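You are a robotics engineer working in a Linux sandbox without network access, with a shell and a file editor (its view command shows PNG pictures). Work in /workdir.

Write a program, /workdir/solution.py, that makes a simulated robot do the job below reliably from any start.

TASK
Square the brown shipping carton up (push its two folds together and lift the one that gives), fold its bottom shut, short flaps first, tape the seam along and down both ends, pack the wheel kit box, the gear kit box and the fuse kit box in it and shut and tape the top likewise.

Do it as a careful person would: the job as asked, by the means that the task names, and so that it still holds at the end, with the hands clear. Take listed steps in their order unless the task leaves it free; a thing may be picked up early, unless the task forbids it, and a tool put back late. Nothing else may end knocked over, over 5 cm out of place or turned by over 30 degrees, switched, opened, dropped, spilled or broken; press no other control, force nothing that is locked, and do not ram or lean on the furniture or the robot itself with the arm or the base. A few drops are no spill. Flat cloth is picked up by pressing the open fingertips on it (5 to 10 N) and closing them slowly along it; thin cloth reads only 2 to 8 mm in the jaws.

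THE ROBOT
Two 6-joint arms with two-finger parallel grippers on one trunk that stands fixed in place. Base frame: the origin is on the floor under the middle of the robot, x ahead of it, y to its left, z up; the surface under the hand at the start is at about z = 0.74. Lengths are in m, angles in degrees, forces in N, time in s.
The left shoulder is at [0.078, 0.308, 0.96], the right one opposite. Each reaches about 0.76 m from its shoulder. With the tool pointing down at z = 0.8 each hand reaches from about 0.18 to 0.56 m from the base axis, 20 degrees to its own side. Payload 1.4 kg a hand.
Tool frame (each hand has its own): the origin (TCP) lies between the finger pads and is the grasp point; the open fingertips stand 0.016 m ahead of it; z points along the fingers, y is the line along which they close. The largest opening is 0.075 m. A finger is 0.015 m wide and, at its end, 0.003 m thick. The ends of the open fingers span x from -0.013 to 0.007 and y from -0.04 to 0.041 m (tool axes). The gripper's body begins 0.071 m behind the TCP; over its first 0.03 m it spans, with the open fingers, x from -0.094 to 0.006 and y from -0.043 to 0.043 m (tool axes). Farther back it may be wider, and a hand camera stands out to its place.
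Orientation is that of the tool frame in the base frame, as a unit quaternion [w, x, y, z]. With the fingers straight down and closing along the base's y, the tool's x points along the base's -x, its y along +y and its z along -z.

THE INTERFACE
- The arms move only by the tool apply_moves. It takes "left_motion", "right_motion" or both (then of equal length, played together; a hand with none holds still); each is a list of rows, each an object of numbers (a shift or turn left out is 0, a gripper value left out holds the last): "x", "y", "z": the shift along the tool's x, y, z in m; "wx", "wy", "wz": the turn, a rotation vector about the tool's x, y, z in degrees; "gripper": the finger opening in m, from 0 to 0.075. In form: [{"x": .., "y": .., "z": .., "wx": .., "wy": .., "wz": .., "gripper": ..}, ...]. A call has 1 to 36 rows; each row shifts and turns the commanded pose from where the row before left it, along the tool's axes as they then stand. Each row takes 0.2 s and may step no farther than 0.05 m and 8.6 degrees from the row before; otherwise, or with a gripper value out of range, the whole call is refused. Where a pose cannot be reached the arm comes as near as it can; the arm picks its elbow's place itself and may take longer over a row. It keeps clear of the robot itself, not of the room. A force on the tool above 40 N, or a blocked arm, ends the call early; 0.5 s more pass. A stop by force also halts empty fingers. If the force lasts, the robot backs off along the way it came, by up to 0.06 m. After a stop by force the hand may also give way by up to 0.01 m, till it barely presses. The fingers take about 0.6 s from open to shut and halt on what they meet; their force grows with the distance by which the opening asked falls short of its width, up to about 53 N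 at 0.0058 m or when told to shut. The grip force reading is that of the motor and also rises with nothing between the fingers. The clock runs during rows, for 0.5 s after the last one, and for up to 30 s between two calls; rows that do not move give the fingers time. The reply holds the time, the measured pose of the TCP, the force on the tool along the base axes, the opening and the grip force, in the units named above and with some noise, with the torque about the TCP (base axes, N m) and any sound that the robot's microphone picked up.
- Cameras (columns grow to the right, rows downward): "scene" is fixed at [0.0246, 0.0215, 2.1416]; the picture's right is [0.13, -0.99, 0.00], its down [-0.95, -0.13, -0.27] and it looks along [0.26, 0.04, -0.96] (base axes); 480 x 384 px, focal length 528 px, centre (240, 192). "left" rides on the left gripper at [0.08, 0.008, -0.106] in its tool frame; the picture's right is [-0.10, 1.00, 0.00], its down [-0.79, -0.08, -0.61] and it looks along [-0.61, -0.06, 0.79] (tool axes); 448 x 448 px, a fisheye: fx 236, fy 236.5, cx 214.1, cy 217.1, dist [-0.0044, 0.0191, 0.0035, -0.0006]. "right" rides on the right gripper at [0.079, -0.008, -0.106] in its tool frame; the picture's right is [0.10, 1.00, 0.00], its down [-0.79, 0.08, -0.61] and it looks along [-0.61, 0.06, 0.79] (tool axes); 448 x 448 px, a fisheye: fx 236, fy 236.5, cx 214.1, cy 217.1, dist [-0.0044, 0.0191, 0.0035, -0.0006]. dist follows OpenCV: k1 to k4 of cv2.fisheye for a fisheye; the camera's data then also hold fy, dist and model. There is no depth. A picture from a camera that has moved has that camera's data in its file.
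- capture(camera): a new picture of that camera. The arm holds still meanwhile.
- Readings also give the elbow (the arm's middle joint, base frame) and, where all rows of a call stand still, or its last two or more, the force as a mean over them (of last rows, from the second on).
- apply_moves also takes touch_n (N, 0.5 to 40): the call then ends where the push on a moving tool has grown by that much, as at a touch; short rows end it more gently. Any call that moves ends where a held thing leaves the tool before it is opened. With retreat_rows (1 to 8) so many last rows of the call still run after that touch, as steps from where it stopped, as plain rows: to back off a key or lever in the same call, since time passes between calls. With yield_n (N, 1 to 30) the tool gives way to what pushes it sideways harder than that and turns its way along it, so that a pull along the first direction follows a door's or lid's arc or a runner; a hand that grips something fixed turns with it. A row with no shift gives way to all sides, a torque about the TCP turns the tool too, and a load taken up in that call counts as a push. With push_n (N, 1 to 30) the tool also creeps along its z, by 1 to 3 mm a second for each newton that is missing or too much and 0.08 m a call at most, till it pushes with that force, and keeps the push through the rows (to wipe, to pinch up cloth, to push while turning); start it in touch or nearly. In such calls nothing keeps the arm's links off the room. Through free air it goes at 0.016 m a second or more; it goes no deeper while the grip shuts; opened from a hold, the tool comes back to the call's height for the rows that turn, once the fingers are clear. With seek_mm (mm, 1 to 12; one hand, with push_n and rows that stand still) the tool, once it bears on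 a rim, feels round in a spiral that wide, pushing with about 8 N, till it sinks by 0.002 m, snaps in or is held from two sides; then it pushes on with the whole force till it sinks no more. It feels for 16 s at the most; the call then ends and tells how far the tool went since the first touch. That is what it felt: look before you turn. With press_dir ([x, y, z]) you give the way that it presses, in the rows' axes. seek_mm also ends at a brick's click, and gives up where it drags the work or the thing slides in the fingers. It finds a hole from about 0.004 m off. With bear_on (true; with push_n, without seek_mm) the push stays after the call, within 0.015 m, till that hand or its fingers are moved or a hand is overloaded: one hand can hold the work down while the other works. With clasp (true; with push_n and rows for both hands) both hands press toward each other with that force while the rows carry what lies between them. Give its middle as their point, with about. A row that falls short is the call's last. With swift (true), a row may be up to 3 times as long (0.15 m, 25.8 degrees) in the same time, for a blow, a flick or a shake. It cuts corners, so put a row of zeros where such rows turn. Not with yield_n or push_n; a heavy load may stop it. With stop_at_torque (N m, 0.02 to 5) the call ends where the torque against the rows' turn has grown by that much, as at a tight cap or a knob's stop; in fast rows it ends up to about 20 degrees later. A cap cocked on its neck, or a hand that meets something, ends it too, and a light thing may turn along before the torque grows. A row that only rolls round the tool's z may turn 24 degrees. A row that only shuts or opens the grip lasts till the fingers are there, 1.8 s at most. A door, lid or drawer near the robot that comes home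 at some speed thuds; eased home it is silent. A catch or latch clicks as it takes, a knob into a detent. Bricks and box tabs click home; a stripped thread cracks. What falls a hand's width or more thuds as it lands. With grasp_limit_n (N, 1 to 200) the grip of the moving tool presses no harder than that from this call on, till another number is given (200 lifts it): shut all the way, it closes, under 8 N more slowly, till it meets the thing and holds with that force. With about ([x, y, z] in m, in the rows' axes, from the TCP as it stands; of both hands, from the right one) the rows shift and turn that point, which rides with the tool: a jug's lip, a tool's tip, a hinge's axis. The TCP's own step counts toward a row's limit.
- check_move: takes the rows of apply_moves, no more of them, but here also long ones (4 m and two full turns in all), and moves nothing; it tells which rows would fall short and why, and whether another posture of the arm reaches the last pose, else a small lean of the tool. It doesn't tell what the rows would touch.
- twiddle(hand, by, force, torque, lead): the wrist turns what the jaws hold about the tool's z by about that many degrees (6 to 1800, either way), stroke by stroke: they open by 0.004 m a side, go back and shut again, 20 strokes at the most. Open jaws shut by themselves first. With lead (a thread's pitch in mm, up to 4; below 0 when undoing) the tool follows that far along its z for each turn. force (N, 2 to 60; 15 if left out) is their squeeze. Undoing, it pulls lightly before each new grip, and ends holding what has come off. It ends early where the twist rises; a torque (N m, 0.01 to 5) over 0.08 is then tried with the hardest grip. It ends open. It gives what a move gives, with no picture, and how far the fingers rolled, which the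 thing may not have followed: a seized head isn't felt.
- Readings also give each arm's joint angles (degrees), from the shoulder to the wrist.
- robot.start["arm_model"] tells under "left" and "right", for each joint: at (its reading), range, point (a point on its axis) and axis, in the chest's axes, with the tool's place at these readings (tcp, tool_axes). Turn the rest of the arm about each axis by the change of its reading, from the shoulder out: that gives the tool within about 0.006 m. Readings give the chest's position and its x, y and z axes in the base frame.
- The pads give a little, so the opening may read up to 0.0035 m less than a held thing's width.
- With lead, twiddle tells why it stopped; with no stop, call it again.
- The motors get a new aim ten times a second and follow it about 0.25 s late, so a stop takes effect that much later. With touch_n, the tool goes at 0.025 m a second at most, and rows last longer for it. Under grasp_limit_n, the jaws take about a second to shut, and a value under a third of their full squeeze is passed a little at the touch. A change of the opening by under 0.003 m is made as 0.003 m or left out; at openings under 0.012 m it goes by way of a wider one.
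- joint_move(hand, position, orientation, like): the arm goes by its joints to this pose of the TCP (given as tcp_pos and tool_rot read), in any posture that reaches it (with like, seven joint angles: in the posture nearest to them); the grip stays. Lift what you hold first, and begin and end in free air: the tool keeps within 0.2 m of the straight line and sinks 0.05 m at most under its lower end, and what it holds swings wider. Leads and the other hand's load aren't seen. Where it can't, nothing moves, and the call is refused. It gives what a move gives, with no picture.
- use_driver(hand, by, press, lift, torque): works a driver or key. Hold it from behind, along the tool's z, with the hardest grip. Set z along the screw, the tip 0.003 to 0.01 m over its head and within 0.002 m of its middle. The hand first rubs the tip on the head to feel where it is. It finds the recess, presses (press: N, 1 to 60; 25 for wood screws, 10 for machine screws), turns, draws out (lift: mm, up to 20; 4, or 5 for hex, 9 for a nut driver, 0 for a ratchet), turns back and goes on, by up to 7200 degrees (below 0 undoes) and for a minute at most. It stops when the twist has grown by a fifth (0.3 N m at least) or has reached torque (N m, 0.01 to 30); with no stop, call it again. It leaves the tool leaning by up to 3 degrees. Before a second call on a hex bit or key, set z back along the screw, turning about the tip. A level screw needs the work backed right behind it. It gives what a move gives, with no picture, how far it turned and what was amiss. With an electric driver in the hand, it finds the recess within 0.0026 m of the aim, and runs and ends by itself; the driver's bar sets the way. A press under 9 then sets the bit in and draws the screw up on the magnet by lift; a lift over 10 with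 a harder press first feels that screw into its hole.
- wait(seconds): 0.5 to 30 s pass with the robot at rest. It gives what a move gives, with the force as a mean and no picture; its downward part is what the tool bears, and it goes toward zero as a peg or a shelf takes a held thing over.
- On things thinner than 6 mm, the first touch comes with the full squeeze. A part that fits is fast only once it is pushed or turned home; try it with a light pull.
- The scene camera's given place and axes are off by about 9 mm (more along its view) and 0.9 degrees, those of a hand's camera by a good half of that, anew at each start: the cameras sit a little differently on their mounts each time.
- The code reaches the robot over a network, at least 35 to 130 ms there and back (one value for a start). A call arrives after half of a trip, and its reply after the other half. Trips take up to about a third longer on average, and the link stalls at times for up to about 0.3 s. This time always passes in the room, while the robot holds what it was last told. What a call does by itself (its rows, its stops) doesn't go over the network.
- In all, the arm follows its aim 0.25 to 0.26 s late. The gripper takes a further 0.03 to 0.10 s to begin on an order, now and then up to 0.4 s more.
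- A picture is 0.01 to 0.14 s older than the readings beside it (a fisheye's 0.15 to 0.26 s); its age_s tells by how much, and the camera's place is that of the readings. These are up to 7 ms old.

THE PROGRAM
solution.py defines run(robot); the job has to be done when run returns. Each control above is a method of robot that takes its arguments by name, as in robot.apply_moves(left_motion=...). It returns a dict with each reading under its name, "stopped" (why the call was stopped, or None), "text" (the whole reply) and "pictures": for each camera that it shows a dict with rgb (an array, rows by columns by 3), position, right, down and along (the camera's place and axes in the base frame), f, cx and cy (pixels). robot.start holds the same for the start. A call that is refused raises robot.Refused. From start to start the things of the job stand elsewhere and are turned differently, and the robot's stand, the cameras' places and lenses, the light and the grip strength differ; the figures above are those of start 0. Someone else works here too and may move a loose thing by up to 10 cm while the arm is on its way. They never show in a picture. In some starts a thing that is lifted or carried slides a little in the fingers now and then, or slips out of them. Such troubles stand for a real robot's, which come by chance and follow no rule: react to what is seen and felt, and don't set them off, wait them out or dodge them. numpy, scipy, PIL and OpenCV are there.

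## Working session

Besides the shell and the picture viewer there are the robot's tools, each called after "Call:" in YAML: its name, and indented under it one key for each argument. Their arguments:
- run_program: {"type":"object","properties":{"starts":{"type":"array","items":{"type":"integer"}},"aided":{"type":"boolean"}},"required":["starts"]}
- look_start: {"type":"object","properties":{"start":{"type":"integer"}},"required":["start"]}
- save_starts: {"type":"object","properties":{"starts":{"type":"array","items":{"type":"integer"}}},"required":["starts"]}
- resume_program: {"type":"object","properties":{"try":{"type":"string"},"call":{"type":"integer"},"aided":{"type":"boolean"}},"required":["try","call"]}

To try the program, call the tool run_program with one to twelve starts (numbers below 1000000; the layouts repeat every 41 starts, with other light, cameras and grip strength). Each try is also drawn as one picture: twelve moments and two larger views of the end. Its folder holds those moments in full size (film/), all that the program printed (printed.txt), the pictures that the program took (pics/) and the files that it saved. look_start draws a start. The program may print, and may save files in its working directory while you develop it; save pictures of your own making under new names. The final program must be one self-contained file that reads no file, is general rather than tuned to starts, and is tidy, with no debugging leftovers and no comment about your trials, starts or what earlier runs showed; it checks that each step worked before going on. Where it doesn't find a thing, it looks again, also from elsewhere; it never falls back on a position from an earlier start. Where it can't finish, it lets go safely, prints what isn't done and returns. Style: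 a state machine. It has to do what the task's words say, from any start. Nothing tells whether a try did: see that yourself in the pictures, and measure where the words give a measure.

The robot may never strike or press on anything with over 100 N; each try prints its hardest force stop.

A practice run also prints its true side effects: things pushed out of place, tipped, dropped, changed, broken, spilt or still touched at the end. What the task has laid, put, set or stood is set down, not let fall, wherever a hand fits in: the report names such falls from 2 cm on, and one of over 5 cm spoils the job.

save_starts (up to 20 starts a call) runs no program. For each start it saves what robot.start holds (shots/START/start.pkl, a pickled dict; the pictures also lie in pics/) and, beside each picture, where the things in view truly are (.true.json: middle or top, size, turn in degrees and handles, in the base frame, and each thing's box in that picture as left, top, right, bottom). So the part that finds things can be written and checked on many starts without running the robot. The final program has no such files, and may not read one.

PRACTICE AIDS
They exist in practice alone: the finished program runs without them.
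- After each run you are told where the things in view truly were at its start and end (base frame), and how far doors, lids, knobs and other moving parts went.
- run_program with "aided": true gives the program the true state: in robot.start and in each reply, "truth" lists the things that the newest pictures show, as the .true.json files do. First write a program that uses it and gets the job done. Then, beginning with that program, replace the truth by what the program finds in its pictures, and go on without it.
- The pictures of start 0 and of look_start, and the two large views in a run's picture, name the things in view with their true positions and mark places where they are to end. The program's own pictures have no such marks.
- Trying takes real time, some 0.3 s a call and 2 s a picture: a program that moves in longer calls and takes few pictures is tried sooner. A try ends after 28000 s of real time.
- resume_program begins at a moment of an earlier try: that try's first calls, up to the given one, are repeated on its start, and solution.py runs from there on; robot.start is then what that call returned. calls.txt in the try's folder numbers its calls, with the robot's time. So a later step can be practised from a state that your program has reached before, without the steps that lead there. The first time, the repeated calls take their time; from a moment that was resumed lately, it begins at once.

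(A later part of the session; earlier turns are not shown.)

```bash
cd /workdir && cat src/a_arms.py src/b_rig.py
```

```text
import collections
import copy
import functools
import itertools
import math
import re

import cv2
import numpy as np
from scipy import ndimage, optimize
from scipy.spatial.transform import Rotation

# ---------------------------------------------------------------- geometry

X, Y, Z = np.eye(3)
DOWN = np.diag([-1.0, 1.0, -1.0])


def unit(v):
    v = np.asarray(v, float)
    return v / np.linalg.norm(v, axis=-1, keepdims=True)


def turned(degrees):
    return cv2.Rodrigues(np.radians(np.asarray(degrees, float)))[0]


def rot(axis, degrees):
    return turned(unit(axis) * degrees)


def rotvec(R):
    return np.degrees(Rotation.from_matrix(R).as_rotvec())


def sin(degrees):
    return math.sin(math.radians(degrees))


def cos(degrees):
    return math.cos(math.radians(degrees))


def heading(degrees):
    return np.array([cos(degrees), sin(degrees), 0.0])


def azimuth(v):
    return math.degrees(math.atan2(v[1], v[0]))


def wrap(degrees, period=360):
    return (degrees + period / 2) % period - period / 2


def down(yaw=0.0, pitch=0.0, side=0.0):
    """Fingers down, then leaning to the left by side and forward by pitch, then turned by yaw."""
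    return rot(Z, yaw) @ rot(Y, -pitch) @ rot(X, side) @ DOWN


class Pose:
    """A place and an orientation; as a goal of the tool, also the wrench (about the TCP) that it is to bear there."""

    def __init__(self, p, R, wrench=None):
        self.p, self.R = np.asarray(p, float), R
        self.wrench = np.zeros(6) if wrench is None else wrench

    def __matmul__(self, other):
        return Pose(self.at(other.p), self.R @ other.R, (other.wrench.reshape(2, 3) @ self.R.T).ravel())

    def key(self, **goals):
        """The hands' goals, given in these axes, in those of the base."""
        return {hand: self @ goal for hand, goal in goals.items()}

    def inverse(self):
        return Pose(-self.p @ self.R, self.R.T)

    def at(self, local):
        return self.p + np.asarray(local, float) @ self.R.T

    def local(self, points):
        return (points - self.p) @ self.R

    def loaded(self, point, force):
        return Pose(self.p, self.R, self.wrench + np.r_[force, np.cross(point - self.p, force)])

    def shifted(self, by):
        return Pose(self.p + by, self.R, self.wrench)

    def free(self):
        return Pose(self.p, self.R)

    def toward(self, other, t):
        return Pose(self.p + t * (other.p - self.p), self.R @ turned(t * rotvec(self.R.T @ other.R)),
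                    self.wrench + t * (other.wrench - self.wrench))


class Trouble(Exception):
    """A step did not go as planned."""


# ---------------------------------------------------------------- the arms

HANDS = ('left', 'right')
SIDE = {'left': 1, 'right': -1}
TIP = (0, 0, 0.016)
JOINT_RANGE = np.array([[-148, 148], [-88, 118], [29, 174], [-87.5, 87.5], [3, 177], [-117, 117]])
UPPER_ARM, FOREARM, FOREARM_BEND, WRIST = 0.264, 0.25224, 13.76, 0.0738
HAND = np.array([0.044, 0.0, 0.1667])
HAND_WEIGHT, HAND_CENTRE = 12.0, (-0.035, 0, -0.125)
SOFTNESS = np.degrees(1 / np.array([70.0, 68.0, 65.0, 13.0, 12.0, 10.0]))  # of the motors, degrees per N m
GIVE = np.array([0.07, 0.07, 0.07, 1.0, 1.0, 1.0])  # behind the motors, unseen in the readings
FRICTION = np.array([0.36, 0.95, 0.95, 1.05, 0.85, 0.82])  # degrees by which a moving joint trails
PLAY = np.array([0.15, 0.05, 0.0, 0.2, 0.26, 0.38])
SAG = np.array([0.0, 0.0, 0.25, 0.0, 0.0, 0.0])


def shoulder(hand):
    return np.array([0.06, 0.3 * SIDE[hand], 0.96])


def links(hand, q):
    """Joint places, joint axes and the tool's pose at the joint angles q."""
    s = -SIDE[hand]
    R = rot(Z, s * q[0])
    across = R[:, 1]
    points = [shoulder(hand), shoulder(hand) + 0.02 * R[:, 0]]
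    for angle, bend, length in zip(q[1:4], (0, FOREARM_BEND, 0), (UPPER_ARM, FOREARM, WRIST)):
        R = R @ rot(Y, angle)
        points.append(points[-1] + length * R @ [-sin(bend), 0, cos(bend)])
    tool = R @ rot(X, s * (q[4] - 90)) @ rot(Z, s * q[5])
    axes = [s * Z, across, across, across, s * R[:, 0], s * tool[:, 2]]
    return np.array(points + points[-1:]), np.array(axes), Pose(points[-1] + tool @ HAND, tool)


def forward(hand, q):
    return links(hand, q)[2]


def inverse(hand, pose):
    """Joint angles for a tool pose, and by how many degrees they stay within their ranges."""
    s = -SIDE[hand]
    w = pose.at(-HAND) - shoulder(hand)
    yaw = azimuth(w)
    pitch, a, b = Rotation.from_matrix(rot(Z, -yaw) @ pose.R).as_euler('YXZ', degrees=True)
    if pitch < -30:
        pitch += 360
    out = math.hypot(w[0], w[1]) - 0.02 - WRIST * sin(pitch)
    up = w[2] - WRIST * cos(pitch)
    span = math.hypot(out, up)
    bend = math.acos(np.clip((span ** 2 - UPPER_ARM ** 2 - FOREARM ** 2) / (2 * UPPER_ARM * FOREARM), -1, 1))
    lift = math.atan2(out, up) - math.atan2(FOREARM * math.sin(bend), UPPER_ARM + FOREARM * math.cos(bend))
    q = np.array([s * yaw, math.degrees(lift), math.degrees(bend) + FOREARM_BEND, 0.0, 90 + s * a, s * b])
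    q[3] = pitch - q[1] - q[2]
    margin = min((q - JOINT_RANGE[:, 0]).min(), (JOINT_RANGE[:, 1] - q).min(), (UPPER_ARM + FOREARM - span) * 1000)
    return q, margin


def bending(hand, q, wrench):
    """By how many degrees a load on the tool turns each motor, and how far each joint gives besides."""
    points, axes, tool = links(hand, q)
    load = np.cross(axes, tool.p - points) @ wrench[:3] + axes @ wrench[3:]
    weight = -HAND_WEIGHT * np.cross(axes, tool.at(HAND_CENTRE) - points)[:, 2]
    return SOFTNESS * load, GIVE * (load + weight)


def touch(point, R, local=TIP, force=(0, 0, 0)):
    """The goal at which the tool's own point `local` lies at `point` and bears `force` there."""
    point = np.asarray(point, float)
    return Pose(point - R @ np.asarray(local, float), R).loaded(point, np.asarray(force, float))


def read_pose(reading, hand):
    w, x, y, z = reading[hand + '_tool_rot']
    return Pose(reading[hand + '_tcp_pos'], Rotation.from_quat([x, y, z, w]).as_matrix())


def picture_pose(picture):
    axes = np.column_stack([picture['right'], picture['down'], picture['along']])
    return Pose(picture['position'], Rotation.from_matrix(axes).as_matrix())


Order = collections.namedtuple('Order', 'sent aim drag goal')


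class Arm:
    """Turns goals for the true tool into orders, which lead it by the joints' errors, friction and give."""

    def __init__(self, hand, start):
        self.hand, self.errors, self.opening = hand, np.zeros(12), start[hand + '_grip_width']
        self.mount = read_pose(start, hand).inverse() @ picture_pose(start['pictures'][hand])
        self.order, self.sure = None, True
        self.stand(read_pose(start, hand))

    def stand(self, sent):
        q = inverse(self.hand, sent)[0]
        self.order = Order(sent, q, np.zeros(6), forward(self.hand, q + self.errors[:6]))

    def joints(self, read):
        """The joint angles behind a reading of the tool, but for the errors of their zeros."""
        q = inverse(self.hand, read)[0]
        return q + bending(self.hand, q, self.order.goal.wrench)[1] - PLAY * self.order.drag

    def orders(self, goals):
        out = [self.order]
        for goal in goals:
            q, margin = inverse(self.hand, goal)
            if margin < -5:
                raise Trouble('the %s hand cannot reach %s' % (self.hand, np.round(goal.p, 2)))
            aim = q - self.errors[:6] - sum(bending(self.hand, q, goal.wrench))
            drag = np.clip(out[-1].drag + (aim - out[-1].aim) / 0.25, -1, 1)
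            sent = forward(self.hand, np.clip(aim + (FRICTION + PLAY) * drag - SAG, *JOINT_RANGE.T))
            out.append(Order(sent, aim, drag, goal))
        return out


def steps(a, b, step, turn):
    return max(np.linalg.norm(b.p - a.p) / step, np.linalg.norm(rotvec(a.R.T @ b.R)) / turn)


class Rig:
    """The robot: both arms, their grippers and their cameras."""

    def __init__(self, robot):
        self.robot, self.reading, self.heard = robot, robot.start, collections.Counter()
        self.arms = {hand: Arm(hand, robot.start) for hand in HANDS}

    def goal(self, hand):
        return self.arms[hand].order.goal

    def pose(self, hand):
        arm = self.arms[hand]
        return forward(hand, arm.joints(read_pose(self.reading, hand)) + arm.errors[:6])

    def width(self, hand):
        return self.reading[hand + '_grip_width']

    def call(self, control, hands, **arguments):
        self.reading = getattr(self.robot, control)(**arguments)
        text = self.reading['text']
        self.heard.update(re.findall(r'\b(rip|snap)\b', text))
        if self.reading['stopped'] or 'out of reach' in text:
            for hand in hands:
                self.arms[hand].stand(read_pose(self.reading, hand))
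                self.arms[hand].sure = False
            raise Trouble(self.reading['stopped'] or 'an arm fell short')

    def path(self, keys, step, turn, arc):
        here = {hand: self.goal(hand) for key in keys for hand in key}
        path = {hand: [] for hand in here}
        for key in keys:
            there = {**here, **key}
            rows = max(max(steps(here[h], there[h], step, turn),
                           np.linalg.norm(there[h].wrench[:3] - here[h].wrench[:3]) / 2, 1) for h in here)
            ends = {h: (inverse(h, here[h])[0], inverse(h, there[h])[0]) for h in here}
            if arc:
                rows = max(rows, *(np.abs(b - a).max() / turn for a, b in ends.values()))
            for t in np.linspace(0, 1, math.ceil(rows) + 1)[1:]:
                for hand, (a, b) in ends.items():
                    pose = here[hand].toward(there[hand], t)
                    on = forward(hand, a + t * (b - a)) if arc and t < 1 else pose
                    path[hand].append(Pose(on.p, on.R, pose.wrench))
            here = there
        return path

    def move(self, *keys, step=0.025, turn=6.0, arc=False, grip=None, rest=0, **options):
        """Go through the keys ({hand: goal}), straight or (arc) by the joints, and stand for `rest` rows."""
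        path = self.path(keys, step, turn, arc)
        plans = {hand: self.arms[hand].orders(goals + goals[-1:] * rest) for hand, goals in path.items()}
        for hand, opening in (grip or {}).items():
            self.arms[hand].opening = opening
        rows = []
        for before, after in itertools.pairwise(zip(*plans.values())):
            parts = math.ceil(max(1, *(steps(a.sent, b.sent, 0.048, 8.3) for a, b in zip(before, after))))
            rows += [[b._replace(sent=a.sent.toward(b.sent, k / parts)) for a, b in zip(before, after)]
                     for k in range(1, parts + 1)]
        size = math.ceil(len(rows) / math.ceil(len(rows) / 36))
        for first in range(0, len(rows), size):
            self.send(dict(zip(plans, zip(*rows[first:first + size]))), options)

    def send(self, orders, options):
        motion = {}
        for hand, column in orders.items():
            arm, rows = self.arms[hand], []
            for order in column:
                step, arm.order = arm.order.sent.inverse() @ order.sent, order
                numbers = map(float, (*step.p, *rotvec(step.R), arm.opening))
                rows.append(dict(zip(('x', 'y', 'z', 'wx', 'wy', 'wz', 'gripper'), numbers)))
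            motion[hand + '_motion'] = rows
        self.call('apply_moves', orders, **motion, **options)

    def regain(self, hand):
        """After a stop, and in free air: send the arm to an absolute pose, so that its command is known again."""
        arm = self.arms[hand]
        x, y, z, w = Rotation.from_matrix(arm.order.sent.R).as_quat().tolist()
        self.call('joint_move', [hand], hand=hand, position=arm.order.sent.p.tolist(), orientation=[w, x, y, z])
        arm.sure = True

    def grip(self, hand, opening, limit=200):
        self.arms[hand].opening = opening
        self.call('apply_moves', [hand], **{hand + '_motion': [{'gripper': opening}]}, grasp_limit_n=limit)
        return self.width(hand)

    def wait(self, seconds):
        self.call('wait', HANDS, seconds=seconds)

    def view(self, hand):
        arm, picture = self.arms[hand], self.robot.capture(camera=hand)['pictures'][hand]
        view = View(picture, hand, arm.joints(picture_pose(picture) @ arm.mount.inverse()))
        view.pose = camera_pose(hand, view.q, arm.mount, arm.errors)
        return view
```

```bash
cd /workdir && cat src/c_calib.py src/d_things.py
```

```text
# ---------------------------------------------------------------- pictures

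WAYS, VIEW_ROWS = 12, 290


class View:
    """A hand camera's picture, the joint angles that it was taken at, and the camera's pose."""

    def __init__(self, picture, hand, q):
        self.rgb, self.hand, self.q, self.pose = picture['rgb'], hand, q, None
        self.focal, self.centre = np.array([picture['f'], picture['fy']]), np.array([picture['cx'], picture['cy']])
        self.lens = np.r_[picture['dist'][::-1], 1]

    def rays(self, pixels):
        """Directions in the camera's own axes."""
        v = (np.asarray(pixels, float) - self.centre) / self.focal
        radius, angles = np.linalg.norm(v, axis=-1, keepdims=True) + 1e-9, np.linspace(0, 1.5, 400)
        angle = np.interp(radius, angles * np.polyval(self.lens, angles ** 2), angles)
        return np.concatenate([v / radius * np.sin(angle), np.cos(angle)], -1)

    def project(self, points):
        """The rows and the columns at which the points appear."""
        x, y, z = np.moveaxis(self.pose.local(points).astype(np.float32), -1, 0)
        off = np.sqrt(x * x + y * y) + 1e-9
        angle = np.minimum(np.arctan2(off, z), 1.5)
        scale = angle * np.polyval(self.lens.astype(np.float32), angle * angle) / off
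        return np.array([self.centre[1] + self.focal[1] * scale * y, self.centre[0] + self.focal[0] * scale * x])

    def clear(self):
        """Mask of the pixels that show neither the gripper nor the lens's rim."""
        mask = np.zeros(self.rgb.shape[:2], np.uint8)
        cv2.circle(mask, tuple(map(int, self.centre)), 245, 1, -1)
        gripper = [(138, 160), (300, 160), (370, 295), (335, 448), (85, 448), (50, 295)]
        return cv2.fillPoly(mask, [np.array(gripper)], 0)

    def features(self):
        grey = cv2.createCLAHE(2.0, (6, 6)).apply(cv2.cvtColor(self.rgb, cv2.COLOR_RGB2GRAY))
        spots, marks = cv2.SIFT_create(1500, contrastThreshold=0.02).detectAndCompute(grey, self.clear)
        return self.rays([spot.pt for spot in spots]), np.sqrt(marks / marks.sum(1, keepdims=True))

    def edges(self):
        """For each direction and pixel, how much more a step or line runs that way than by chance: sharp, blurred."""
        light = np.log(self.rgb[:VIEW_ROWS].astype(np.float32) + 12)
        image = light @ np.array([[1 / 3, 1, 0], [1 / 3, -1, 1], [1 / 3, 0, -1]], np.float32)
        y, x = np.mgrid[-8:9, -8:9]
        maps = []
        for way in np.arange(WAYS) * 180 / WAYS:
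            along, across = x * cos(way) + y * sin(way), y * cos(way) - x * sin(way)
            bell = np.exp(-along ** 2 / 24 - across ** 2 / 2)
            kernels = bell * across, bell * (across ** 2 - np.average(across ** 2, weights=bell))
            maps.append(np.sqrt(sum(cv2.filter2D(image, -1, 2 * k / np.abs(k).sum()) ** 2 for k in kernels).sum(2)))
        maps = np.array(maps) / (0.04 + 1.3 * cv2.GaussianBlur(np.max(maps, 0), (0, 0), 3))
        maps = (maps - 0.35) * self.clear[:VIEW_ROWS]
        return maps, np.array([cv2.GaussianBlur(layer, (0, 0), 2) for layer in maps])

    def shows(self, points):
        return ndimage.map_coordinates(self.clear[:VIEW_ROWS], self.project(points), order=0) > 0

    def support(self, points, directions, shifts=0.0, rough=False):
        """How well the picture bears out edges that run through the (slightly shifted) points in the directions."""
        points, directions = np.broadcast_arrays(points, directions)
        run = self.project(points + 1e-3 * directions) - self.project(points)
        way = np.round(np.arctan2(*run) * WAYS / np.pi) % WAYS
        place = np.broadcast_arrays(way, *self.project(points + shifts))
        return ndimage.map_coordinates(self.edges[rough], place, order=0 if rough else 1)

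    def colours(self, points):
        at = self.project(points)
        return np.stack([ndimage.map_coordinates(self.rgb[..., k], at, float, 1) for k in range(3)], -1)


def camera_pose(hand, q, mount, errors):
    """The camera's pose, given the errors of the joints' zeros (6), of its mount's turn (3) and of its place (3)."""
    return forward(hand, q + errors[:6]) @ Pose(mount.p + errors[9:], mount.R @ turned(errors[6:9]))


def matches(views):
    """Spots of the room that two views share: the views' numbers and the ray in each."""
    found, out = [view.features() for view in views], []
    for i, j in itertools.combinations(range(len(views)), 2):
        likeness = found[i][1] @ found[j][1].T
        best = likeness.argmax(1)
        second, first = np.partition(likeness, -2, axis=1)[:, -2:].T
        good = (likeness.argmax(0)[best] == np.arange(len(best))) & (1 - first < 0.6 * (1 - second))
        out.append((np.full(good.sum(), i), np.full(good.sum(), j), found[i][0][good], found[j][0][best[good]]))
    return [np.concatenate(column) for column in zip(*out)]


def calibrate(views, mounts):
    """The errors of both arms (see camera_pose) with which all views agree best, and the share of spots that agree."""
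    i, j, a, b = matches(views)
    n, rows = len(views), np.arange(len(i))
    spread = np.r_[np.tile([1.0, 0.6, 0.6, 1.5, 1.5, 2.5] + [0.4] * 3 + [0.004] * 3, 2),
                   np.tile([0.2] * 3 + [0.0007] * 3, n)]
    x = np.zeros(len(spread))
    for scale in np.geomspace(0.08, 0.002, 12).tolist() + [0.002] * 4:
        R, p, chain = np.zeros((n, 3, 3)), np.zeros((n, 3)), np.c_[np.zeros((6 * n, 24)), np.eye(6 * n)]
        for k, view in enumerate(views):
            first = 12 * HANDS.index(view.hand)
            errors, slack = x[first:first + 12], x[24 + 6 * k:30 + 6 * k]
            pose = camera_pose(view.hand, view.q, mounts[view.hand], errors)
            R[k], p[k] = turned(slack[:3]) @ pose.R, pose.p + slack[3:]
            for m, step in enumerate(1e-3 * np.eye(12)):
                other = camera_pose(view.hand, view.q, mounts[view.hand], errors + step)
                chain[6 * k:6 * k + 6, first + m] = 1e3 * np.r_[rotvec(other.R @ pose.R.T), other.p - pose.p]
        u, v, base = np.einsum('nij,nj->ni', R[i], a), np.einsum('nij,nj->ni', R[j], b), p[j] - p[i]
        normal = np.cross(u, v)
        size = np.sqrt((np.cross(base, u) ** 2 + np.cross(base, v) ** 2).sum(1))
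        miss = (base * normal).sum(1) / size
        shift = normal / size[:, None] - base * (miss / (base ** 2).sum(1))[:, None]
        slope = np.zeros((len(i), n, 6))
        slope[rows, i] = np.c_[np.radians(np.cross(u, np.cross(v, base))) / size[:, None], -shift]
        slope[rows, j] = np.c_[np.radians(np.cross(v, np.cross(base, u))) / size[:, None], shift]
        weight = 1 / (scale * (1 + (miss / scale) ** 2))
        slope = slope.reshape(len(i), -1) * weight[:, None]
        x -= np.linalg.solve(chain.T @ (slope.T @ slope) @ chain + np.diag(spread ** -2),
                             chain.T @ (slope.T @ (miss * weight)) + x / spread ** 2)
    return {hand: x[12 * k:12 * k + 12] for k, hand in enumerate(HANDS)}, np.mean(np.abs(miss) < 0.004)


# ---------------------------------------------------------------- the things

TABLE = 0.736  # its height as the calibrated arms measure it


def ring(corners):
    return np.stack([corners, np.roll(corners, -1, 0)], 1)


def rectangle(length, width, z):
    return np.array([(a * length / 2, b * width / 2, z) for a, b in ((1, 1), (1, -1), (-1, -1), (-1, 1))])


def circle(x, y, z, radius):
    return ring(np.array([(x, y, z) + radius * heading(a) for a in range(0, 360, 15)]))


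def dotted(lines, spacing):
    """Points along the lines, and the lines' directions there."""
    counts = np.maximum(np.round(np.linalg.norm(lines[:, 1] - lines[:, 0], axis=1) / spacing).astype(int), 1)
    share = np.concatenate([(np.arange(n) + 0.5) / n for n in counts])[:, None]
    start, end = np.repeat(lines, counts, 0).transpose(1, 0, 2)
    return start + share * (end - start), unit(end - start)


def hidden(points, eye, panels):
    """Which of the points lie behind one of the panels (four corners each) as seen from the eye."""
    corner, a, b = panels[:, 0], panels[:, 1] - panels[:, 0], panels[:, 3] - panels[:, 0]
    axes = np.linalg.inv(np.stack([a, b, unit(np.cross(a, b))], -1))
    near, far = np.einsum('mij,mj->mi', axes, eye - corner), np.einsum('mij,nmj->nmi', axes, points[:, None] - corner)
    crossed = (near[:, 2] * far[..., 2] < 0) & (np.abs(far[..., 2]) > 0.002)
    hit = near + (far - near) * (near[:, 2] / (near[:, 2] - far[..., 2] + 1e-12))[..., None]
    return (crossed & (np.abs(hit[..., :2] - 0.5) < 0.5).all(-1)).any(1)


class Thing:
    """Something with a pose, edges (lines) that pictures show and faces (panels) that hide them, in its own axes."""
    spacing, period = 0.006, 360

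    def __init__(self, pose):
        self.pose, self.fit = pose, 0.0

    def but(self, **changes):
        other = copy.copy(self)
        vars(other).update(changes)
        return other

    def moved(self, by, turn=0.0):
        return self.but(pose=Pose(self.pose.p + by, rot(Z, turn) @ self.pose.R))

    @property
    def yaw(self):
        return azimuth(self.pose.R[:, 0])

    def panels(self):
        return np.zeros((0, 4, 3))

    def seen(self, view, lines=None):
        """The points of its edges that face the camera, and their directions."""
        points, directions = dotted(self.pose.at(self.lines() if lines is None else lines), self.spacing)
        free = ~hidden(points, view.pose.p, self.pose.at(self.panels()))
        return points[free], directions[free]

    def support(self, views, lines=None):
        return sum(view.support(*self.seen(view, lines)).sum() for view in views)

    def shifted_best(self, views, step, shifts, turn, turns, rough):
        """Itself at the best of a grid of places and turns around where it is."""
        grid = np.array(list(itertools.product(np.arange(-shifts, shifts + 1) * step, repeat=2))) @ np.eye(2, 3)
        angles, dots = np.arange(-turns, turns + 1) * turn, [self.seen(view) for view in views]
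        scores = np.zeros((len(angles), len(grid)))
        for row, R in zip(scores, (rot(Z, angle) for angle in angles)):
            for view, (points, directions) in zip(views, dots):
                points = self.pose.p + (points - self.pose.p) @ R.T
                row += view.support(points, directions @ R.T, grid[:, None], rough).sum(1)
        i, j = np.unravel_index(scores.argmax(), scores.shape)
        shown = sum(view.shows(points).sum() for view, (points, _) in zip(views, dots))
        return self.moved(grid[j], angles[i]).but(fit=scores[i, j] / max(shown, 30))

    def snapped(self, views, reach=0.02, swing=10):
        """Itself, moved on the table to where its edges lie on those of the pictures; fit tells how well."""
        turn = math.degrees(0.004 / np.linalg.norm(self.lines()[..., :2], axis=-1).max()) if swing else 0
        thing = self.shifted_best(views, 0.004, round(reach / 0.004), turn, round(swing / (turn or 1)), True)
        thing = thing.shifted_best(views, 0.0015, 3, turn / 3, 3, False)
        return thing.shifted_best(views, 0.0005, 2, turn / 9, 2, False)

    def candidates(self, views, count):
        """The places on the table that its level edges fit best."""
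        cell = 0.004
        cells = np.stack(np.meshgrid(np.arange(0.15, 0.8, cell), np.arange(-0.85, 0.45, cell), [0], indexing='ij'), -1)
        cells = cells[:, :, 0]
        ways = np.array([heading(way * 180 / WAYS) for way in range(WAYS)])[:, None]

        @functools.cache
        def plan(z):
            total, count = np.zeros((WAYS,) + cells.shape[:2], np.float32), 1
            for view in views:
                shown = view.shows(cells + z * Z) & (np.linalg.norm(cells + z * Z - view.pose.p, axis=-1) < 0.55)
                total[:, shown] += view.support(cells[shown] + z * Z, ways, rough=True)
                count = count + shown
            return np.pad(total / count, [(0, 0), (64, 64), (64, 64)]).astype(np.float32)

        points, directions = dotted(self.pose.at(self.outline()), 1.5 * self.spacing)
        angles = np.arange(0, self.period, math.degrees(0.006 / np.linalg.norm((points - self.pose.p)[:, :2], axis=1).max()))
        scores = np.zeros((len(angles),) + cells.shape[:2], np.float32)
        for score, angle in zip(scores, angles):
            spots = 64 + np.round((points - self.pose.p) @ rot(Z, angle).T / cell).astype(int)
            for (i, j, _), z, direction in zip(spots, np.round(points[:, 2] / 0.003) * 0.003, directions):
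                way = round((azimuth(direction) + angle) * WAYS / 180) % WAYS
                score += plan(z)[way, i:i + score.shape[0], j:j + score.shape[1]]
        peaks = np.argwhere(scores == ndimage.maximum_filter(scores, (7, 7, 7), mode='wrap'))
        peaks = peaks[np.argsort(-scores[tuple(peaks.T)])[:count]]
        return [self.moved((cells[i, j] - self.pose.p) * [1, 1, 0], angles[k]) for k, i, j in peaks]

    def outline(self):
        return self.lines()

    def merit(self, views):
        return self.fit

    def found(self, views):
        return max((thing.snapped(views, 0.004, 3) for thing in self.candidates(views, 5)), key=lambda t: t.merit(views))

    def refined(self, views):
        return self.snapped(views, 0.024, 10)


class Kit(Thing):
    """A small box with a white label on its top; its pose is that of its foot."""
    spacing, period = 0.005, 180

    def __init__(self, name, size, hue):
        super().__init__(Pose([0, 0, TABLE + 0.008], np.eye(3)))
        self.name, self.size, self.hue = name, size, hue

    def outline(self):
        length, width, height = self.size
        return np.vstack([ring(rectangle(length - rim, width - rim, height)) for rim in (0, 0.009)])

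    def lines(self):
        top, foot = rectangle(*self.size), rectangle(*self.size[:2], 0)
        return np.vstack([self.outline(), ring(foot), np.stack([foot, top], 1)])

    def panels(self):
        top, foot = ring(rectangle(*self.size)), ring(rectangle(*self.size[:2], 0))
        return np.vstack([np.hstack([top, foot[:, ::-1]]), top[None, :, 0]])

    def headed(self, yaw):
        """The same box, with that of its ends in front which is nearer to this direction."""
        return self.moved(0, 180) if abs(wrap(self.yaw - yaw)) > 90 else self

    def merit(self, views):
        """Its fit, weighed by the share of its top's rim that has its colour."""
        length, width, height = self.size
        rim = dotted(self.pose.at(ring(rectangle(length - 0.004, width - 0.004, height))), self.spacing)[0]
        rgb = np.vstack([view.colours(rim[view.shows(rim)]) for view in views] + [np.zeros((1, 3))])
        hue, saturation, _ = cv2.cvtColor(rgb[None].astype(np.float32), cv2.COLOR_RGB2HSV)[0].T
        return self.fit * (0.2 + np.mean((np.abs(wrap(hue - self.hue)) < 30) & (saturation > 0.25)))


class Gun(Thing):
    """The tape gun on its side: x runs from the handle to the nose, and the origin is at the handle's height."""
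    ROLL, ROLLER, GRIP, CENTRE = (0.036, 0.009, 0), (0.14, -0.0505, 0), (-0.05, -0.017, 0), (0.015, 0, 0)

    def __init__(self):
        super().__init__(Pose([0, 0, TABLE + 0.029], np.eye(3)))

    def lines(self):
        handle = ring(rectangle(0.122, 0.025, 0.01)) + (-0.089, -0.017, 0)
        return np.vstack([handle] + [circle(*self.ROLL[:2], 0.024, radius) for radius in (0.055, 0.038)])


class Carton(Thing):
    """A tube of four walls with a flap at either end of each: x runs along it, z to its bottom end.

    spread is the angle between the front and the left wall (90 when square); flaps[end][wall] are the flaps' angles
    inward, for the ends (bottom, top) and the walls (left, back, right, front).
    """
    spacing = 0.008
    LENGTH, WIDTH, FLAP, CARD = 0.22, 0.15, 0.075, 0.003
    HINGE = (0.047, 0.051, 0.047, 0.051)

    def __init__(self):
        super().__init__(Pose([0, 0, TABLE + 0.0065], np.column_stack([Y, -Z, -X])))
        self.spread, self.flaps = 2.0, np.zeros((2, 4))

    def base(self, wall):
        """The middle of a wall, the direction along it and its outward normal, in the carton's axes."""
        across, along = self.WIDTH / 2 * heading(self.spread), self.LENGTH / 2 * X
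        corners = [along + across, along - across, -along - across, -along + across]
        a, b = corners[wall], corners[(wall + 1) % 4]
        normal = np.cross(Z, unit(b - a))
        return (a + b) / 2 + self.CARD / 2 * normal, (b - a) / 2, normal

    def wall(self, wall):
        middle, half, _ = self.base(wall)
        rise = self.HINGE[wall] * Z
        return middle + np.array([-half - rise, half - rise, half + rise, -half + rise])

    def flap(self, end, wall):
        middle, half, normal = self.base(wall)
        out, angle = (1 - 2 * end) * Z, self.flaps[end, wall]
        half, leaf = half - self.CARD * unit(half), self.FLAP * (cos(angle) * out - sin(angle) * normal)
        return middle + self.HINGE[wall] * out + np.array([-half, half, half + leaf, -half + leaf])

    def panels(self):
        return np.array([self.wall(w) for w in range(4)] + [self.flap(e, w) for e in range(2) for w in range(4)])

    def lines(self):
        if self.spread < 10:
            return self.outline()
        panels = self.panels()
        return np.vstack([panels[:4, 1:3]] + [ring(flap) for flap in panels[4:]])

    def outline(self):
        """Of the flat carton: the upper layer."""
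        return np.vstack([self.wall(0)[None, 1:3]] + [ring(self.flap(e, w)) for e in range(2) for w in range(2)])

    @property
    def site(self):
        """Level axes at its centre, with y along it to the robot's left."""
        return Pose(self.pose.p, rot(Z, wrap(self.yaw - 90, 180)))

    @property
    def foot(self):
        """The same axes on the table, under the middle of the front wall."""
        return Pose(self.pose.at(self.base(3)[0]) * [1, 1, 0] + TABLE * Z, self.site.R)

    @property
    def turns(self):
        """Quarter turns from lying on the front wall: 1 is bottom up, 3 upright."""
        return round(math.atan2(self.pose.R[2, 2], -self.pose.R[2, 1]) / (math.pi / 2)) % 4

    def upper(self, side):
        """The index of the upper flap on that side (a direction in the axes of its site)."""
        return self.turns // 2, int(np.argmax([self.pose.R @ self.base(w)[2] @ self.site.R @ side for w in range(4)]))

    def folded(self, angle, *indices):
        flaps = self.flaps.copy()
        for index in indices:
            flaps[index] = angle
        return self.but(flaps=flaps)

    def opened(self, spread):
        """Itself at another spread, with the front wall where it is."""
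        other = self.but(spread=spread)
        return other.moved(self.pose.R @ (self.base(3)[0] - other.base(3)[0]))

    def placed(self, place, yaw):
        return self.moved(np.r_[np.asarray(place)[:2] - self.pose.p[:2], 0], wrap(yaw - self.yaw, 180))

    def tipped(self, degrees):
        """Itself, turned about its length so that the side toward the robot rises."""
        return self.but(pose=Pose(self.pose.p, rot(self.site.R[:, 1], degrees) @ self.pose.R)).rested()

    def rested(self):
        """Itself, lifted or lowered to touch the table."""
        return self.moved((TABLE + self.CARD / 2 - self.pose.at(self.panels())[..., 2].min()) * Z)


def kits():
    return [Kit('wheel kit box', (0.09, 0.055, 0.034), 215), Kit('gear kit box', (0.095, 0.052, 0.04), 20),
            Kit('fuse kit box', (0.075, 0.045, 0.028), 125)]
```

```bash
cd /workdir && cat src/e_skills.py
```

```text
# ---------------------------------------------------------------- squaring the carton up and moving it

SHUT, OPEN = dict.fromkeys(HANDS, 0.0), dict.fromkeys(HANDS, 0.075)
TRAVEL = dict(arc=True, step=0.05, turn=8)
PARK = {'left': Pose((0.3, 0.42, 1.03), down(0, 20))}


def reachable(*keys, margin=3):
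    return all(inverse(hand, goal)[1] > margin for key in keys for hand, goal in key.items())


def eased(hand, goal, about=None):
    """The goal, leant about the fingertips (or that point) toward the shoulder as far as the arm needs to reach it."""
    about = goal.at(TIP) if about is None else about
    axis = np.cross(about - shoulder(hand), Z)
    leant = (Pose(about, rot(axis, angle)) @ goal.shifted(-about) for angle in range(0, 61, 3))
    return next((pose for pose in leant if reachable({hand: pose}, margin=5)), goal)


def raised(key, by):
    return {hand: eased(hand, goal.free().shifted(by * Z)) for hand, goal in key.items()}


def pointing(hand, points):
    """The most upright way for the fingers to touch all of these points, or None."""
    for pitch in range(10, 56, 5):
        R = down(azimuth(np.mean(points, 0) - shoulder(hand)), pitch)
        if reachable(*({hand: touch(point, R)} for point in points), margin=12):
            return R


def slide(rig, carton, place, turn):
    """Press on the flat carton with the fingertips, slide it to the place and turn it."""
    way = heading(90 - turn / 2)
    arm = way * min(np.array([0.155, 0.095]) / np.maximum(np.abs(way @ carton.pose.R)[::2], 1e-6))

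    def tracks(arms, turn):
        return {hand: [carton.moved(t * (place - carton.pose.p), t * turn).pose.at(arm @ carton.pose.R) + 0.004 * Z
                       for t in np.linspace(0, 1, 5)] for hand, arm in arms.items()}

    place = np.r_[place[:2], carton.pose.p[2]]
    paths = tracks({'left': arm, 'right': -arm}, turn)
    if pointing('left', paths['left']) is None:
        paths, turn = tracks({'right': np.zeros(3)}, 0), 0
    tools = {hand: pointing(hand, path) for hand, path in paths.items()}
    if any(R is None for R in tools.values()):
        raise Trouble('the flat carton is out of reach')
    drags = {hand: np.vstack([np.zeros(3), -2.8 * unit(np.diff(path, axis=0) + 1e-9)]) for hand, path in paths.items()}
    keys = [{hand: touch(paths[hand][k], R, force=5.5 * Z + drags[hand][k]) for hand, R in tools.items()} for k in range(5)]
    rig.move(raised(keys[0], 0.05), grip=dict.fromkeys(tools, 0.0), **TRAVEL)
    rig.move(raised(keys[0], 0.005), *keys, step=0.012, turn=3, rest=1)
    rig.move(raised(keys[-1], 0.005), raised(keys[-1], 0.06))
    return carton.moved(place - carton.pose.p, turn)


def ridge(angle):
    """Where the fold that gives is, from the carton's foot, at that spread."""
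    return np.array([0, -Carton.LENGTH / 2 - Carton.WIDTH * cos(angle), Carton.WIDTH * sin(angle)])


def block(lean, force, gap=0.0):
    """The left fingertips on the table, against the fold that stays down."""
    return touch((0, Carton.LENGTH / 2 + 0.003 + gap, 0), down(0, 0, -lean), force=(0, force, 5))


def prise(rig, carton, push):
    """Push the two folds together and lift the right one."""
    def hands(angle, force, gap=0.0):
        tip = ridge(angle) - (0, 0.005 + gap, np.interp(angle, [0, 8, 90], [0, 0.003, 0.02]))
        tool = down(0, 15, np.interp(angle, [8, 45, 100], [-3, 5, 20]))
        return carton.foot.key(left=block(35 + max(angle - 30, 0) / 5, force, gap),
                               right=touch(tip, tool, force=(0, -force, 3 if angle == 0 else -1.5)))

    rig.move(raised(hands(0, 0, 0.012), 0.05), grip=SHUT, **TRAVEL)
    rig.move(raised(hands(0, 0, 0.012), 0.006), hands(0, 0, 0.012), hands(0, 6), hands(0, push), step=0.01, rest=2)
    rig.move(hands(8, push), hands(16, 0.8 * push), step=0.005)
    rig.move(hands(26, 10), hands(40, 6), *(hands(angle, 3.5) for angle in (55, 70, 85, 100)), step=0.012)
    rig.move(*(hands(angle, 0) for angle in (85, 70, 55, 40)), hands(30, 0, 0.02), step=0.02)
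    rig.move(raised(hands(60, 0, 0.075), 0.04))
    return carton.opened(45)


def square(rig, carton, most, hold):
    """Straddle the upper right fold and bend the walls past square, since they spring back."""
    def fork(angle, effort=1.0):
        lead = min(0.012, 0.025 * cos(angle) / sin(angle)) - 0.003
        tip = ridge(angle) + (0, lead, np.interp(angle, [70, 95], [-0.012, -0.02]))
        goal = touch(tip, down(0, 15, 25), (0, -0.03, 0.016),
                     -effort * np.interp(angle, [45, 70, 100, 135], [0, 2.5, 3.5, 2]) * Y)
        return goal.loaded(goal.at((0, 0.03, 0.016)), effort * np.interp(angle, [85, 105, 135], [0, 7, 6]) * Z)

    foot, first = carton.foot, carton.spread
    away = foot.key(left=block(48, 0, 0.012), right=fork(first, 0).shifted(-0.025 * Y))
    rig.move(raised(away, 0.06), grip={'left': 0.0, 'right': 0.06}, **TRAVEL)
    rig.move(raised(away, 0.006), foot.key(left=block(48, 0, 0.012), right=fork(first, 0).shifted(-0.012 * Y)),
             *(foot.key(left=block(48, 3), right=fork(a)) for a in np.linspace(first, 105, 7)), step=0.012)
    rig.move(foot.key(left=block(48, 0, 0.04).free().shifted(0.03 * Z)),
             foot.key(left=block(35, 0, 0.14).free().shifted(0.16 * Z)))
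    rig.move(*(foot.key(right=fork(a)) for a in np.linspace(110, most, 5)), step=0.01)
    rig.wait(hold)
    rig.move(*(foot.key(right=fork(a, k)) for a, k in zip(np.linspace(most, 85, 7), np.linspace(0.7, 0, 7))), step=0.012)
    rig.move(foot.key(right=fork(85, 0).shifted((0, -0.03, 0.05))))
    return carton.opened(90)


def clasp(site, point, pitch, gap=0.0, force=0.0):
    """The closed fingertips of both hands against the end walls, on either side of the point."""
    return site.key(**{hand: touch(point + side * (0.116 + gap) * Y, down(0, pitch, -38 * side), (-0.003, 0, 0.016),
                                   side * force * Y) for hand, side in SIDE.items()})


def tumble(rig, carton, place):
    """Lift the carton by its end walls, off its centre, so that it swings by a quarter turn, and set it down."""
    pivot = np.array([(-0.028, 0, 0), (-0.04, 0, -0.008), (-0.032, 0, 0)][carton.turns])
    after, site = carton.tipped(90).placed(place, 90), carton.site
    top = max(carton.tipped(a).pose.p[2] + (rot(Y, a) @ pivot)[2] for a in range(0, 91, 10)) + 0.012
    end = rot(Y, 90) @ pivot

    def aloft(t, height, pitch):
        between = site.toward(after.site, t)
        point = (pivot + t * (end - pivot)) * [1, 1, 0] + (height - between.p[2]) * Z
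        return clasp(between, point, pitch, force=5.5)

    low = site.at(pivot)[2]
    last = next((pitch for pitch in range(-15, 15, 3) if reachable(aloft(1, top, pitch))), 15)
    first = min(last + 70, 62)
    rig.move(raised(clasp(site, pivot, first, 0.04), 0.1), grip=SHUT, **TRAVEL)
    rig.move(clasp(site, pivot, first, 0.02))
    rig.move(clasp(site, pivot, first), aloft(0, low, first), step=0.008)
    rig.move(*(aloft(t, low + rise * (top - low), first + roll * (last - first))
               for t, rise, roll in ((0.1, 0.4, 0.15), (0.5, 0.8, 0.45), (0.9, 1, 0.8), (1, 1, 1))), step=0.012, turn=4, rest=2)
    rig.move(clasp(after.site, end - 0.004 * Z, last, force=5.5), clasp(after.site, end, last, 0.003),
             clasp(after.site, end, last + 10, 0.025), step=0.008)
    rig.move(raised(clasp(after.site, end, 20, 0.05), 0.1))
    return after


def shift(rig, carton, place, yaw):
    """Take the standing carton by its end walls and slide it to the place and the direction."""
    after = carton.placed(place, yaw)
    sites = [carton.site.toward(after.site, t) for t in np.linspace(0, 1, 5)]

    def ease(hand, pitch):
        return min(15, *(inverse(hand, clasp(site, 0 * Z, pitch, 0.02)[hand])[1] for site in sites))

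    pitches = {hand: max(range(10, 71, 5), key=functools.partial(ease, hand)) for hand in HANDS}

    def hands(site, gap=0.0, force=0.0):
        return {hand: clasp(site, 0 * Z, pitch, gap, force)[hand] for hand, pitch in pitches.items()}

    rig.move(raised(hands(sites[0], 0.035), 0.13), grip=SHUT, **TRAVEL)
    rig.move(hands(sites[0], 0.02))
    rig.move(hands(sites[0]), *(hands(site, force=6) for site in sites), hands(sites[-1], 0.02), step=0.008, turn=3)
    rig.move(raised(hands(sites[-1], 0.035), 0.13))
    return after


# ---------------------------------------------------------------- folding the flaps


def facing(side, angle):
    """The directions along and across a flap on that side, at that angle."""
    return cos(angle) * Z - sin(angle) * side, sin(angle) * Z + cos(angle) * side


def on_flap(site, hand, side, angle, radius, lean, gap=0.0, push=0.0, press=0.0):
    """The shut fingertips on the outside of the flap on that side (at a radius below zero: on its wall), pushing
    across it and pressing toward its hinge. At a lean of 40 the fingers' edge stands upright."""
    along, across = facing(side, angle)
    hinge = 0.111 * side + 0.047 * Z if side[1] else 0.077 * side + (0, 0.045, 0.051)
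    point, force = hinge + radius * along + (0.002 + gap) * across, push * across + press * along
    if side[0] > 0:
        return site.key(left=touch(point + 0.003 * across, rot(Y, 1.7 * lean - 25) @ down(-90, 42), force=force))
    corner = (np.interp(angle, [60, 130], [-0.008, 0.007]), 0, 0.016)
    tools = (rot(Y, -tilt) @ down(azimuth(-side), lean) for tilt in range(4, 41, 3))
    goals = [site @ touch(point, tool, corner, force) for tool in tools]
    return {hand: next((goal for goal in goals if reachable({hand: goal}, margin=6)), goals[-1])}


def crease(rig, carton, side, hold):
    """Fold a flap down level while the other hand backs the wall opposite, and let it spring back halfway.

    The fingers' slanting edge pushes it from above, because the open tube collapses when squeezed from end to end.
    """
    hand, other = HANDS if side.sum() > 0 else HANDS[::-1]
    flap = functools.partial(on_flap, carton.site, hand, side)
    brace = functools.partial(on_flap, carton.site, other, -side, 0, -0.012, 43 if side[1] else 35)
    rig.move(raised(flap(0, 0.056, 0, 0.025), 0.05) | raised(brace(0.03), 0.1), grip=SHUT, **TRAVEL)
    rig.move(flap(0, 0.06, 0, 0.025) | brace(0.01), step=0.02)
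    angle, more = 10, 0.0
    for _ in range(14):
        push = (1 if side[1] else 1.45) * (np.interp(angle, [0, 30, 45], [2, 4.5, 6.5]) + np.clip(more, -2, 5))
        radius, lean, gap, press = (np.interp(angle, [20, 40], [0.056, 0.062]), np.interp(angle, [44, 88], [0, 20]),
                                    0.022 * max(sin(36 - angle), 0), np.interp(angle, [25, 40], [3, 0]))
        rig.move(flap(angle, radius, lean, gap, push, press) | brace(0, max(push * cos(angle) - 2, 1)), step=0.008)
        lag = (rig.pose(hand).at(TIP) - rig.goal(hand).at(TIP)) @ carton.site.R @ facing(side, angle)[1]
        if angle == 90:
            break
        angle, more = min(angle + np.clip(11 - 900 * lag, -5, 16), 90), more + 250 * lag
    rig.wait(hold)
    rig.move(flap(50, 0.062, 20) | brace(0.01), flap(15, 0.11, 30) | raised(brace(0.03), 0.1), step=0.02)
    return carton.folded(50, carton.upper(side))


def overfold(rig, carton, hold):
    """Bend both short flaps deep into the carton, so that they spring back no farther than to level."""
    def both(*stroke):
        return on_flap(carton.site, 'left', Y, *stroke) | on_flap(carton.site, 'right', -Y, *stroke)

    rig.move(both(10, 0.11, 35), grip=SHUT, **TRAVEL)
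    rig.move(both(25, 0.062, 35), both(55, 0.06, 35, 0, 1.5), both(90, 0.058, 35, 0, 4.5), both(115, 0.055, 30, 0, 5),
             both(135, 0.052, 24, 0, 5.5), both(148, 0.05, 20, 0, 6), step=0.01)
    rig.wait(hold)
    rig.move(both(125, 0.052, 27), both(90, 0.058, 35), both(45, 0.062, 35), both(10, 0.11, 35), step=0.015)
    return carton.folded(90, carton.upper(Y), carton.upper(-Y))


def straddle(site, up, force=0.0):
    """The left fingertips over the two long flaps, one on each."""
    return site.key(left=touch((0, 0.045, 0.051 + up), down(-90, 42), (0, 0, 0.014), force * Z))


def hold_shut(rig, carton):
    rig.move(straddle(carton.site, 0.09), grip={'left': 0.07}, **TRAVEL)
    rig.move(straddle(carton.site, 0.06), straddle(carton.site, 0.03, 3), straddle(carton.site, 0.004, 16), step=0.01)
    return carton.folded(90, carton.upper(X), carton.upper(-X))


# ---------------------------------------------------------------- the tape gun

TAPING_GRASP = Pose(Gun.GRIP, down(180, -20))


def holding(pose, grasp, weight=4.3):
    return (pose @ grasp).loaded(pose.at(Gun.CENTRE), -weight * Z)


def take_gun(rig, gun, grasp):
    rig.move(raised({'right': gun.pose @ grasp}, 0.09), grip={'right': 0.06}, **TRAVEL)
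    rig.move({'right': gun.pose @ grasp}, step=0.015, rest=2)
    if not 0.018 < rig.grip('right', 0.0) < 0.028:
        raise Trouble('the fingers missed the handle of the tape gun')


def lay_gun(rig, gun, grasp):
    rig.move({'right': holding(gun.pose.shifted(0.008 * Z), grasp)}, {'right': gun.pose @ grasp}, step=0.015, rest=2)
    rig.grip('right', 0.06)
    rig.move(raised({'right': gun.pose @ grasp}, 0.1))


def handy(gun, margin):
    """Whether the gun lies so that the right hand can take it for taping."""
    return reachable(*({'right': gun.pose.shifted(up * Z) @ TAPING_GRASP} for up in (0, 0.04)), margin=margin)


def turn_gun(rig, gun, after):
    over = [pose.shifted(0.012 * Z) for pose in (gun.pose, after.pose)]
    grasps = [Pose(Gun.GRIP, down(0, pitch)) for pitch in range(10, 51, 5)]
    grasp = next((g for g in grasps if reachable(*({'right': pose @ g} for pose in over), margin=8)), grasps[-1])
    take_gun(rig, gun, grasp)
    rig.move(*({'right': holding(pose, grasp)} for pose in over), step=0.015, turn=4)
    lay_gun(rig, after, grasp)
    return after


def rolling(site, along, up, slope, out=0.0, lift=0.0):
    """The gun on the seam, with the roller at that place, the handle at that slope, and a force on the roller."""
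    R = rot(X, slope) @ np.column_stack([-Y, Z, -X])
    roller = np.array([0, along, up])
    goal = holding(Pose(roller - R @ Gun.ROLLER, R), TAPING_GRASP)
    return site.key(right=goal.loaded(roller, np.array([0, out, lift])))


def tape(rig, carton):
    """Roll the tape up the far end, along the seam and down the near end, and cut it there."""
    site, end, top = carton.site, 0.123, 0.065
    roll, press = functools.partial(rolling, site), functools.partial(on_flap, site, 'left', X, 90)
    rig.move(roll(-0.18, 0.15, 90), arc=True, step=0.04, turn=6)
    rig.move(roll(-end - 0.03, 0.07, 100), roll(-end - 0.025, 0.005, 100), step=0.015, rest=1)
    rig.move(roll(-end, 0.005, 100), roll(-end, 0.005, 100, -6), roll(-end, 0.05, 100, -6), roll(-end, 0.062, 100, -3),
             roll(-0.11, 0.07, 98), roll(-0.094, 0.07, 95), roll(-0.092, top, 95, -1, 6), roll(-0.08, top, 90, -1, 8),
             roll(-0.04, top, 75, 0, 8), step=0.005, turn=4)
    rig.move(straddle(site, 0.03))
    rig.move(press(-0.03, 35, 0.035), grip={'left': 0.0})
    rig.move(press(0.012, 35, 0.015), press(0.012, 35, -0.002, 16), step=0.012)
    rig.move(roll(0.04, top, 60, 0, 8), roll(0.1, top, 35, 0, 8), step=0.008, turn=4)
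    rig.move(roll(0.115, top, 30, 0, 7), roll(0.125, top, 30, 0, 3), roll(0.132, 0.06, 30), roll(0.13, 0.035, 30),
             roll(end, 0.035, 30, 6), roll(end, -0.01, 30, 6), roll(end, -0.01, 57, 4), step=0.005, turn=4, rest=1)
    rig.move(roll(end + 0.035, -0.01, 50), step=0.008)
    rig.move(press(0.012, 35, 0.04))
    rig.move(PARK, **TRAVEL)
    rig.move(roll(end + 0.04, 0.12, 55), roll(-0.1, 0.12, 75), roll(-0.18, 0.15, 90))


# ---------------------------------------------------------------- the kit boxes


def grasp_of(kit, along=0.0, pitch=0.0, lean=0.0):
    """The tool's pose in the kit's own axes: across its width, near its top."""
    return touch((along, 0, kit.size[2] - 0.022), down(0, pitch, lean))


def take_kit(rig, hand, kit, grasp):
    rig.move(raised({hand: kit.pose @ grasp}, 0.15), grip={hand: 0.075}, **TRAVEL)
    rig.move(raised({hand: kit.pose @ grasp}, 0.04))
    rig.move({hand: kit.pose @ grasp}, step=0.012, rest=2)
    if abs(rig.grip(hand, 0.0, 12) - kit.size[1]) > 0.006:
        raise Trouble('the fingers missed the ' + kit.name)


def carried(pose, grasp, up):
    return (pose.shifted(up * Z) @ grasp).loaded(pose.p, -1.0 * Z)


def set_kit(rig, hand, kit, grasp, rise):
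    rig.move({hand: carried(kit.pose, grasp, 0.01)}, step=0.015)
    rig.move({hand: (kit.pose @ grasp).loaded(kit.pose.p, 1.5 * Z)}, step=0.005, rest=2)
    rig.grip(hand, kit.size[1] + 0.006)
    rig.move(raised({hand: kit.pose @ grasp}, 0.035), step=0.012)
    rig.move(raised({hand: kit.pose @ grasp}, rise))
    return kit


def hand_over(rig, kit, place):
    """The left hand sets the kit down where the right one reaches it."""
    kit = kit.headed(-90)
    after = kit.but(pose=Pose((*place, TABLE), rot(Z, -90)))
    beside = Pose((kit.pose.p[0], min(kit.pose.p[1], place[1] + 0.1), kit.pose.p[2]), after.pose.R)
    grasps = (grasp_of(kit, 0, pitch, lean) for lean in range(0, 40, 3) for pitch in (8, 16))
    grasp = next((g for g in grasps if reachable(*({'left': carried(pose, g, 0.015)} for pose in (kit.pose, beside)))), None)
    if grasp is None:
        raise Trouble('the %s is out of reach' % kit.name)
    take_kit(rig, 'left', kit, grasp)
    rig.move(*({'left': carried(pose, grasp, 0.012)} for pose in (kit.pose, beside, after.pose.shifted(0.008 * Z))), step=0.02)
    return set_kit(rig, 'left', after, grasp, 0.15)


def stow(rig, kit, carton, berth):
    """The right hand sets the kit on the carton's floor."""
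    across, along, off, pitch = berth
    kit = kit.headed(90)
    after = kit.but(pose=carton.site @ Pose((across, along, -0.047), rot(Y, -math.copysign(10, across)) @ rot(Z, 90)))
    grasp = grasp_of(kit, off, pitch)
    take_kit(rig, 'right', kit, grasp)
    rig.move(*({'right': eased('right', carried(pose, grasp, 0.2))} for pose in (kit.pose, after.pose)))
    rig.move({'right': carried(after.pose, grasp, 0.14)}, step=0.015)
    return set_kit(rig, 'right', after, grasp, 0.18)
```

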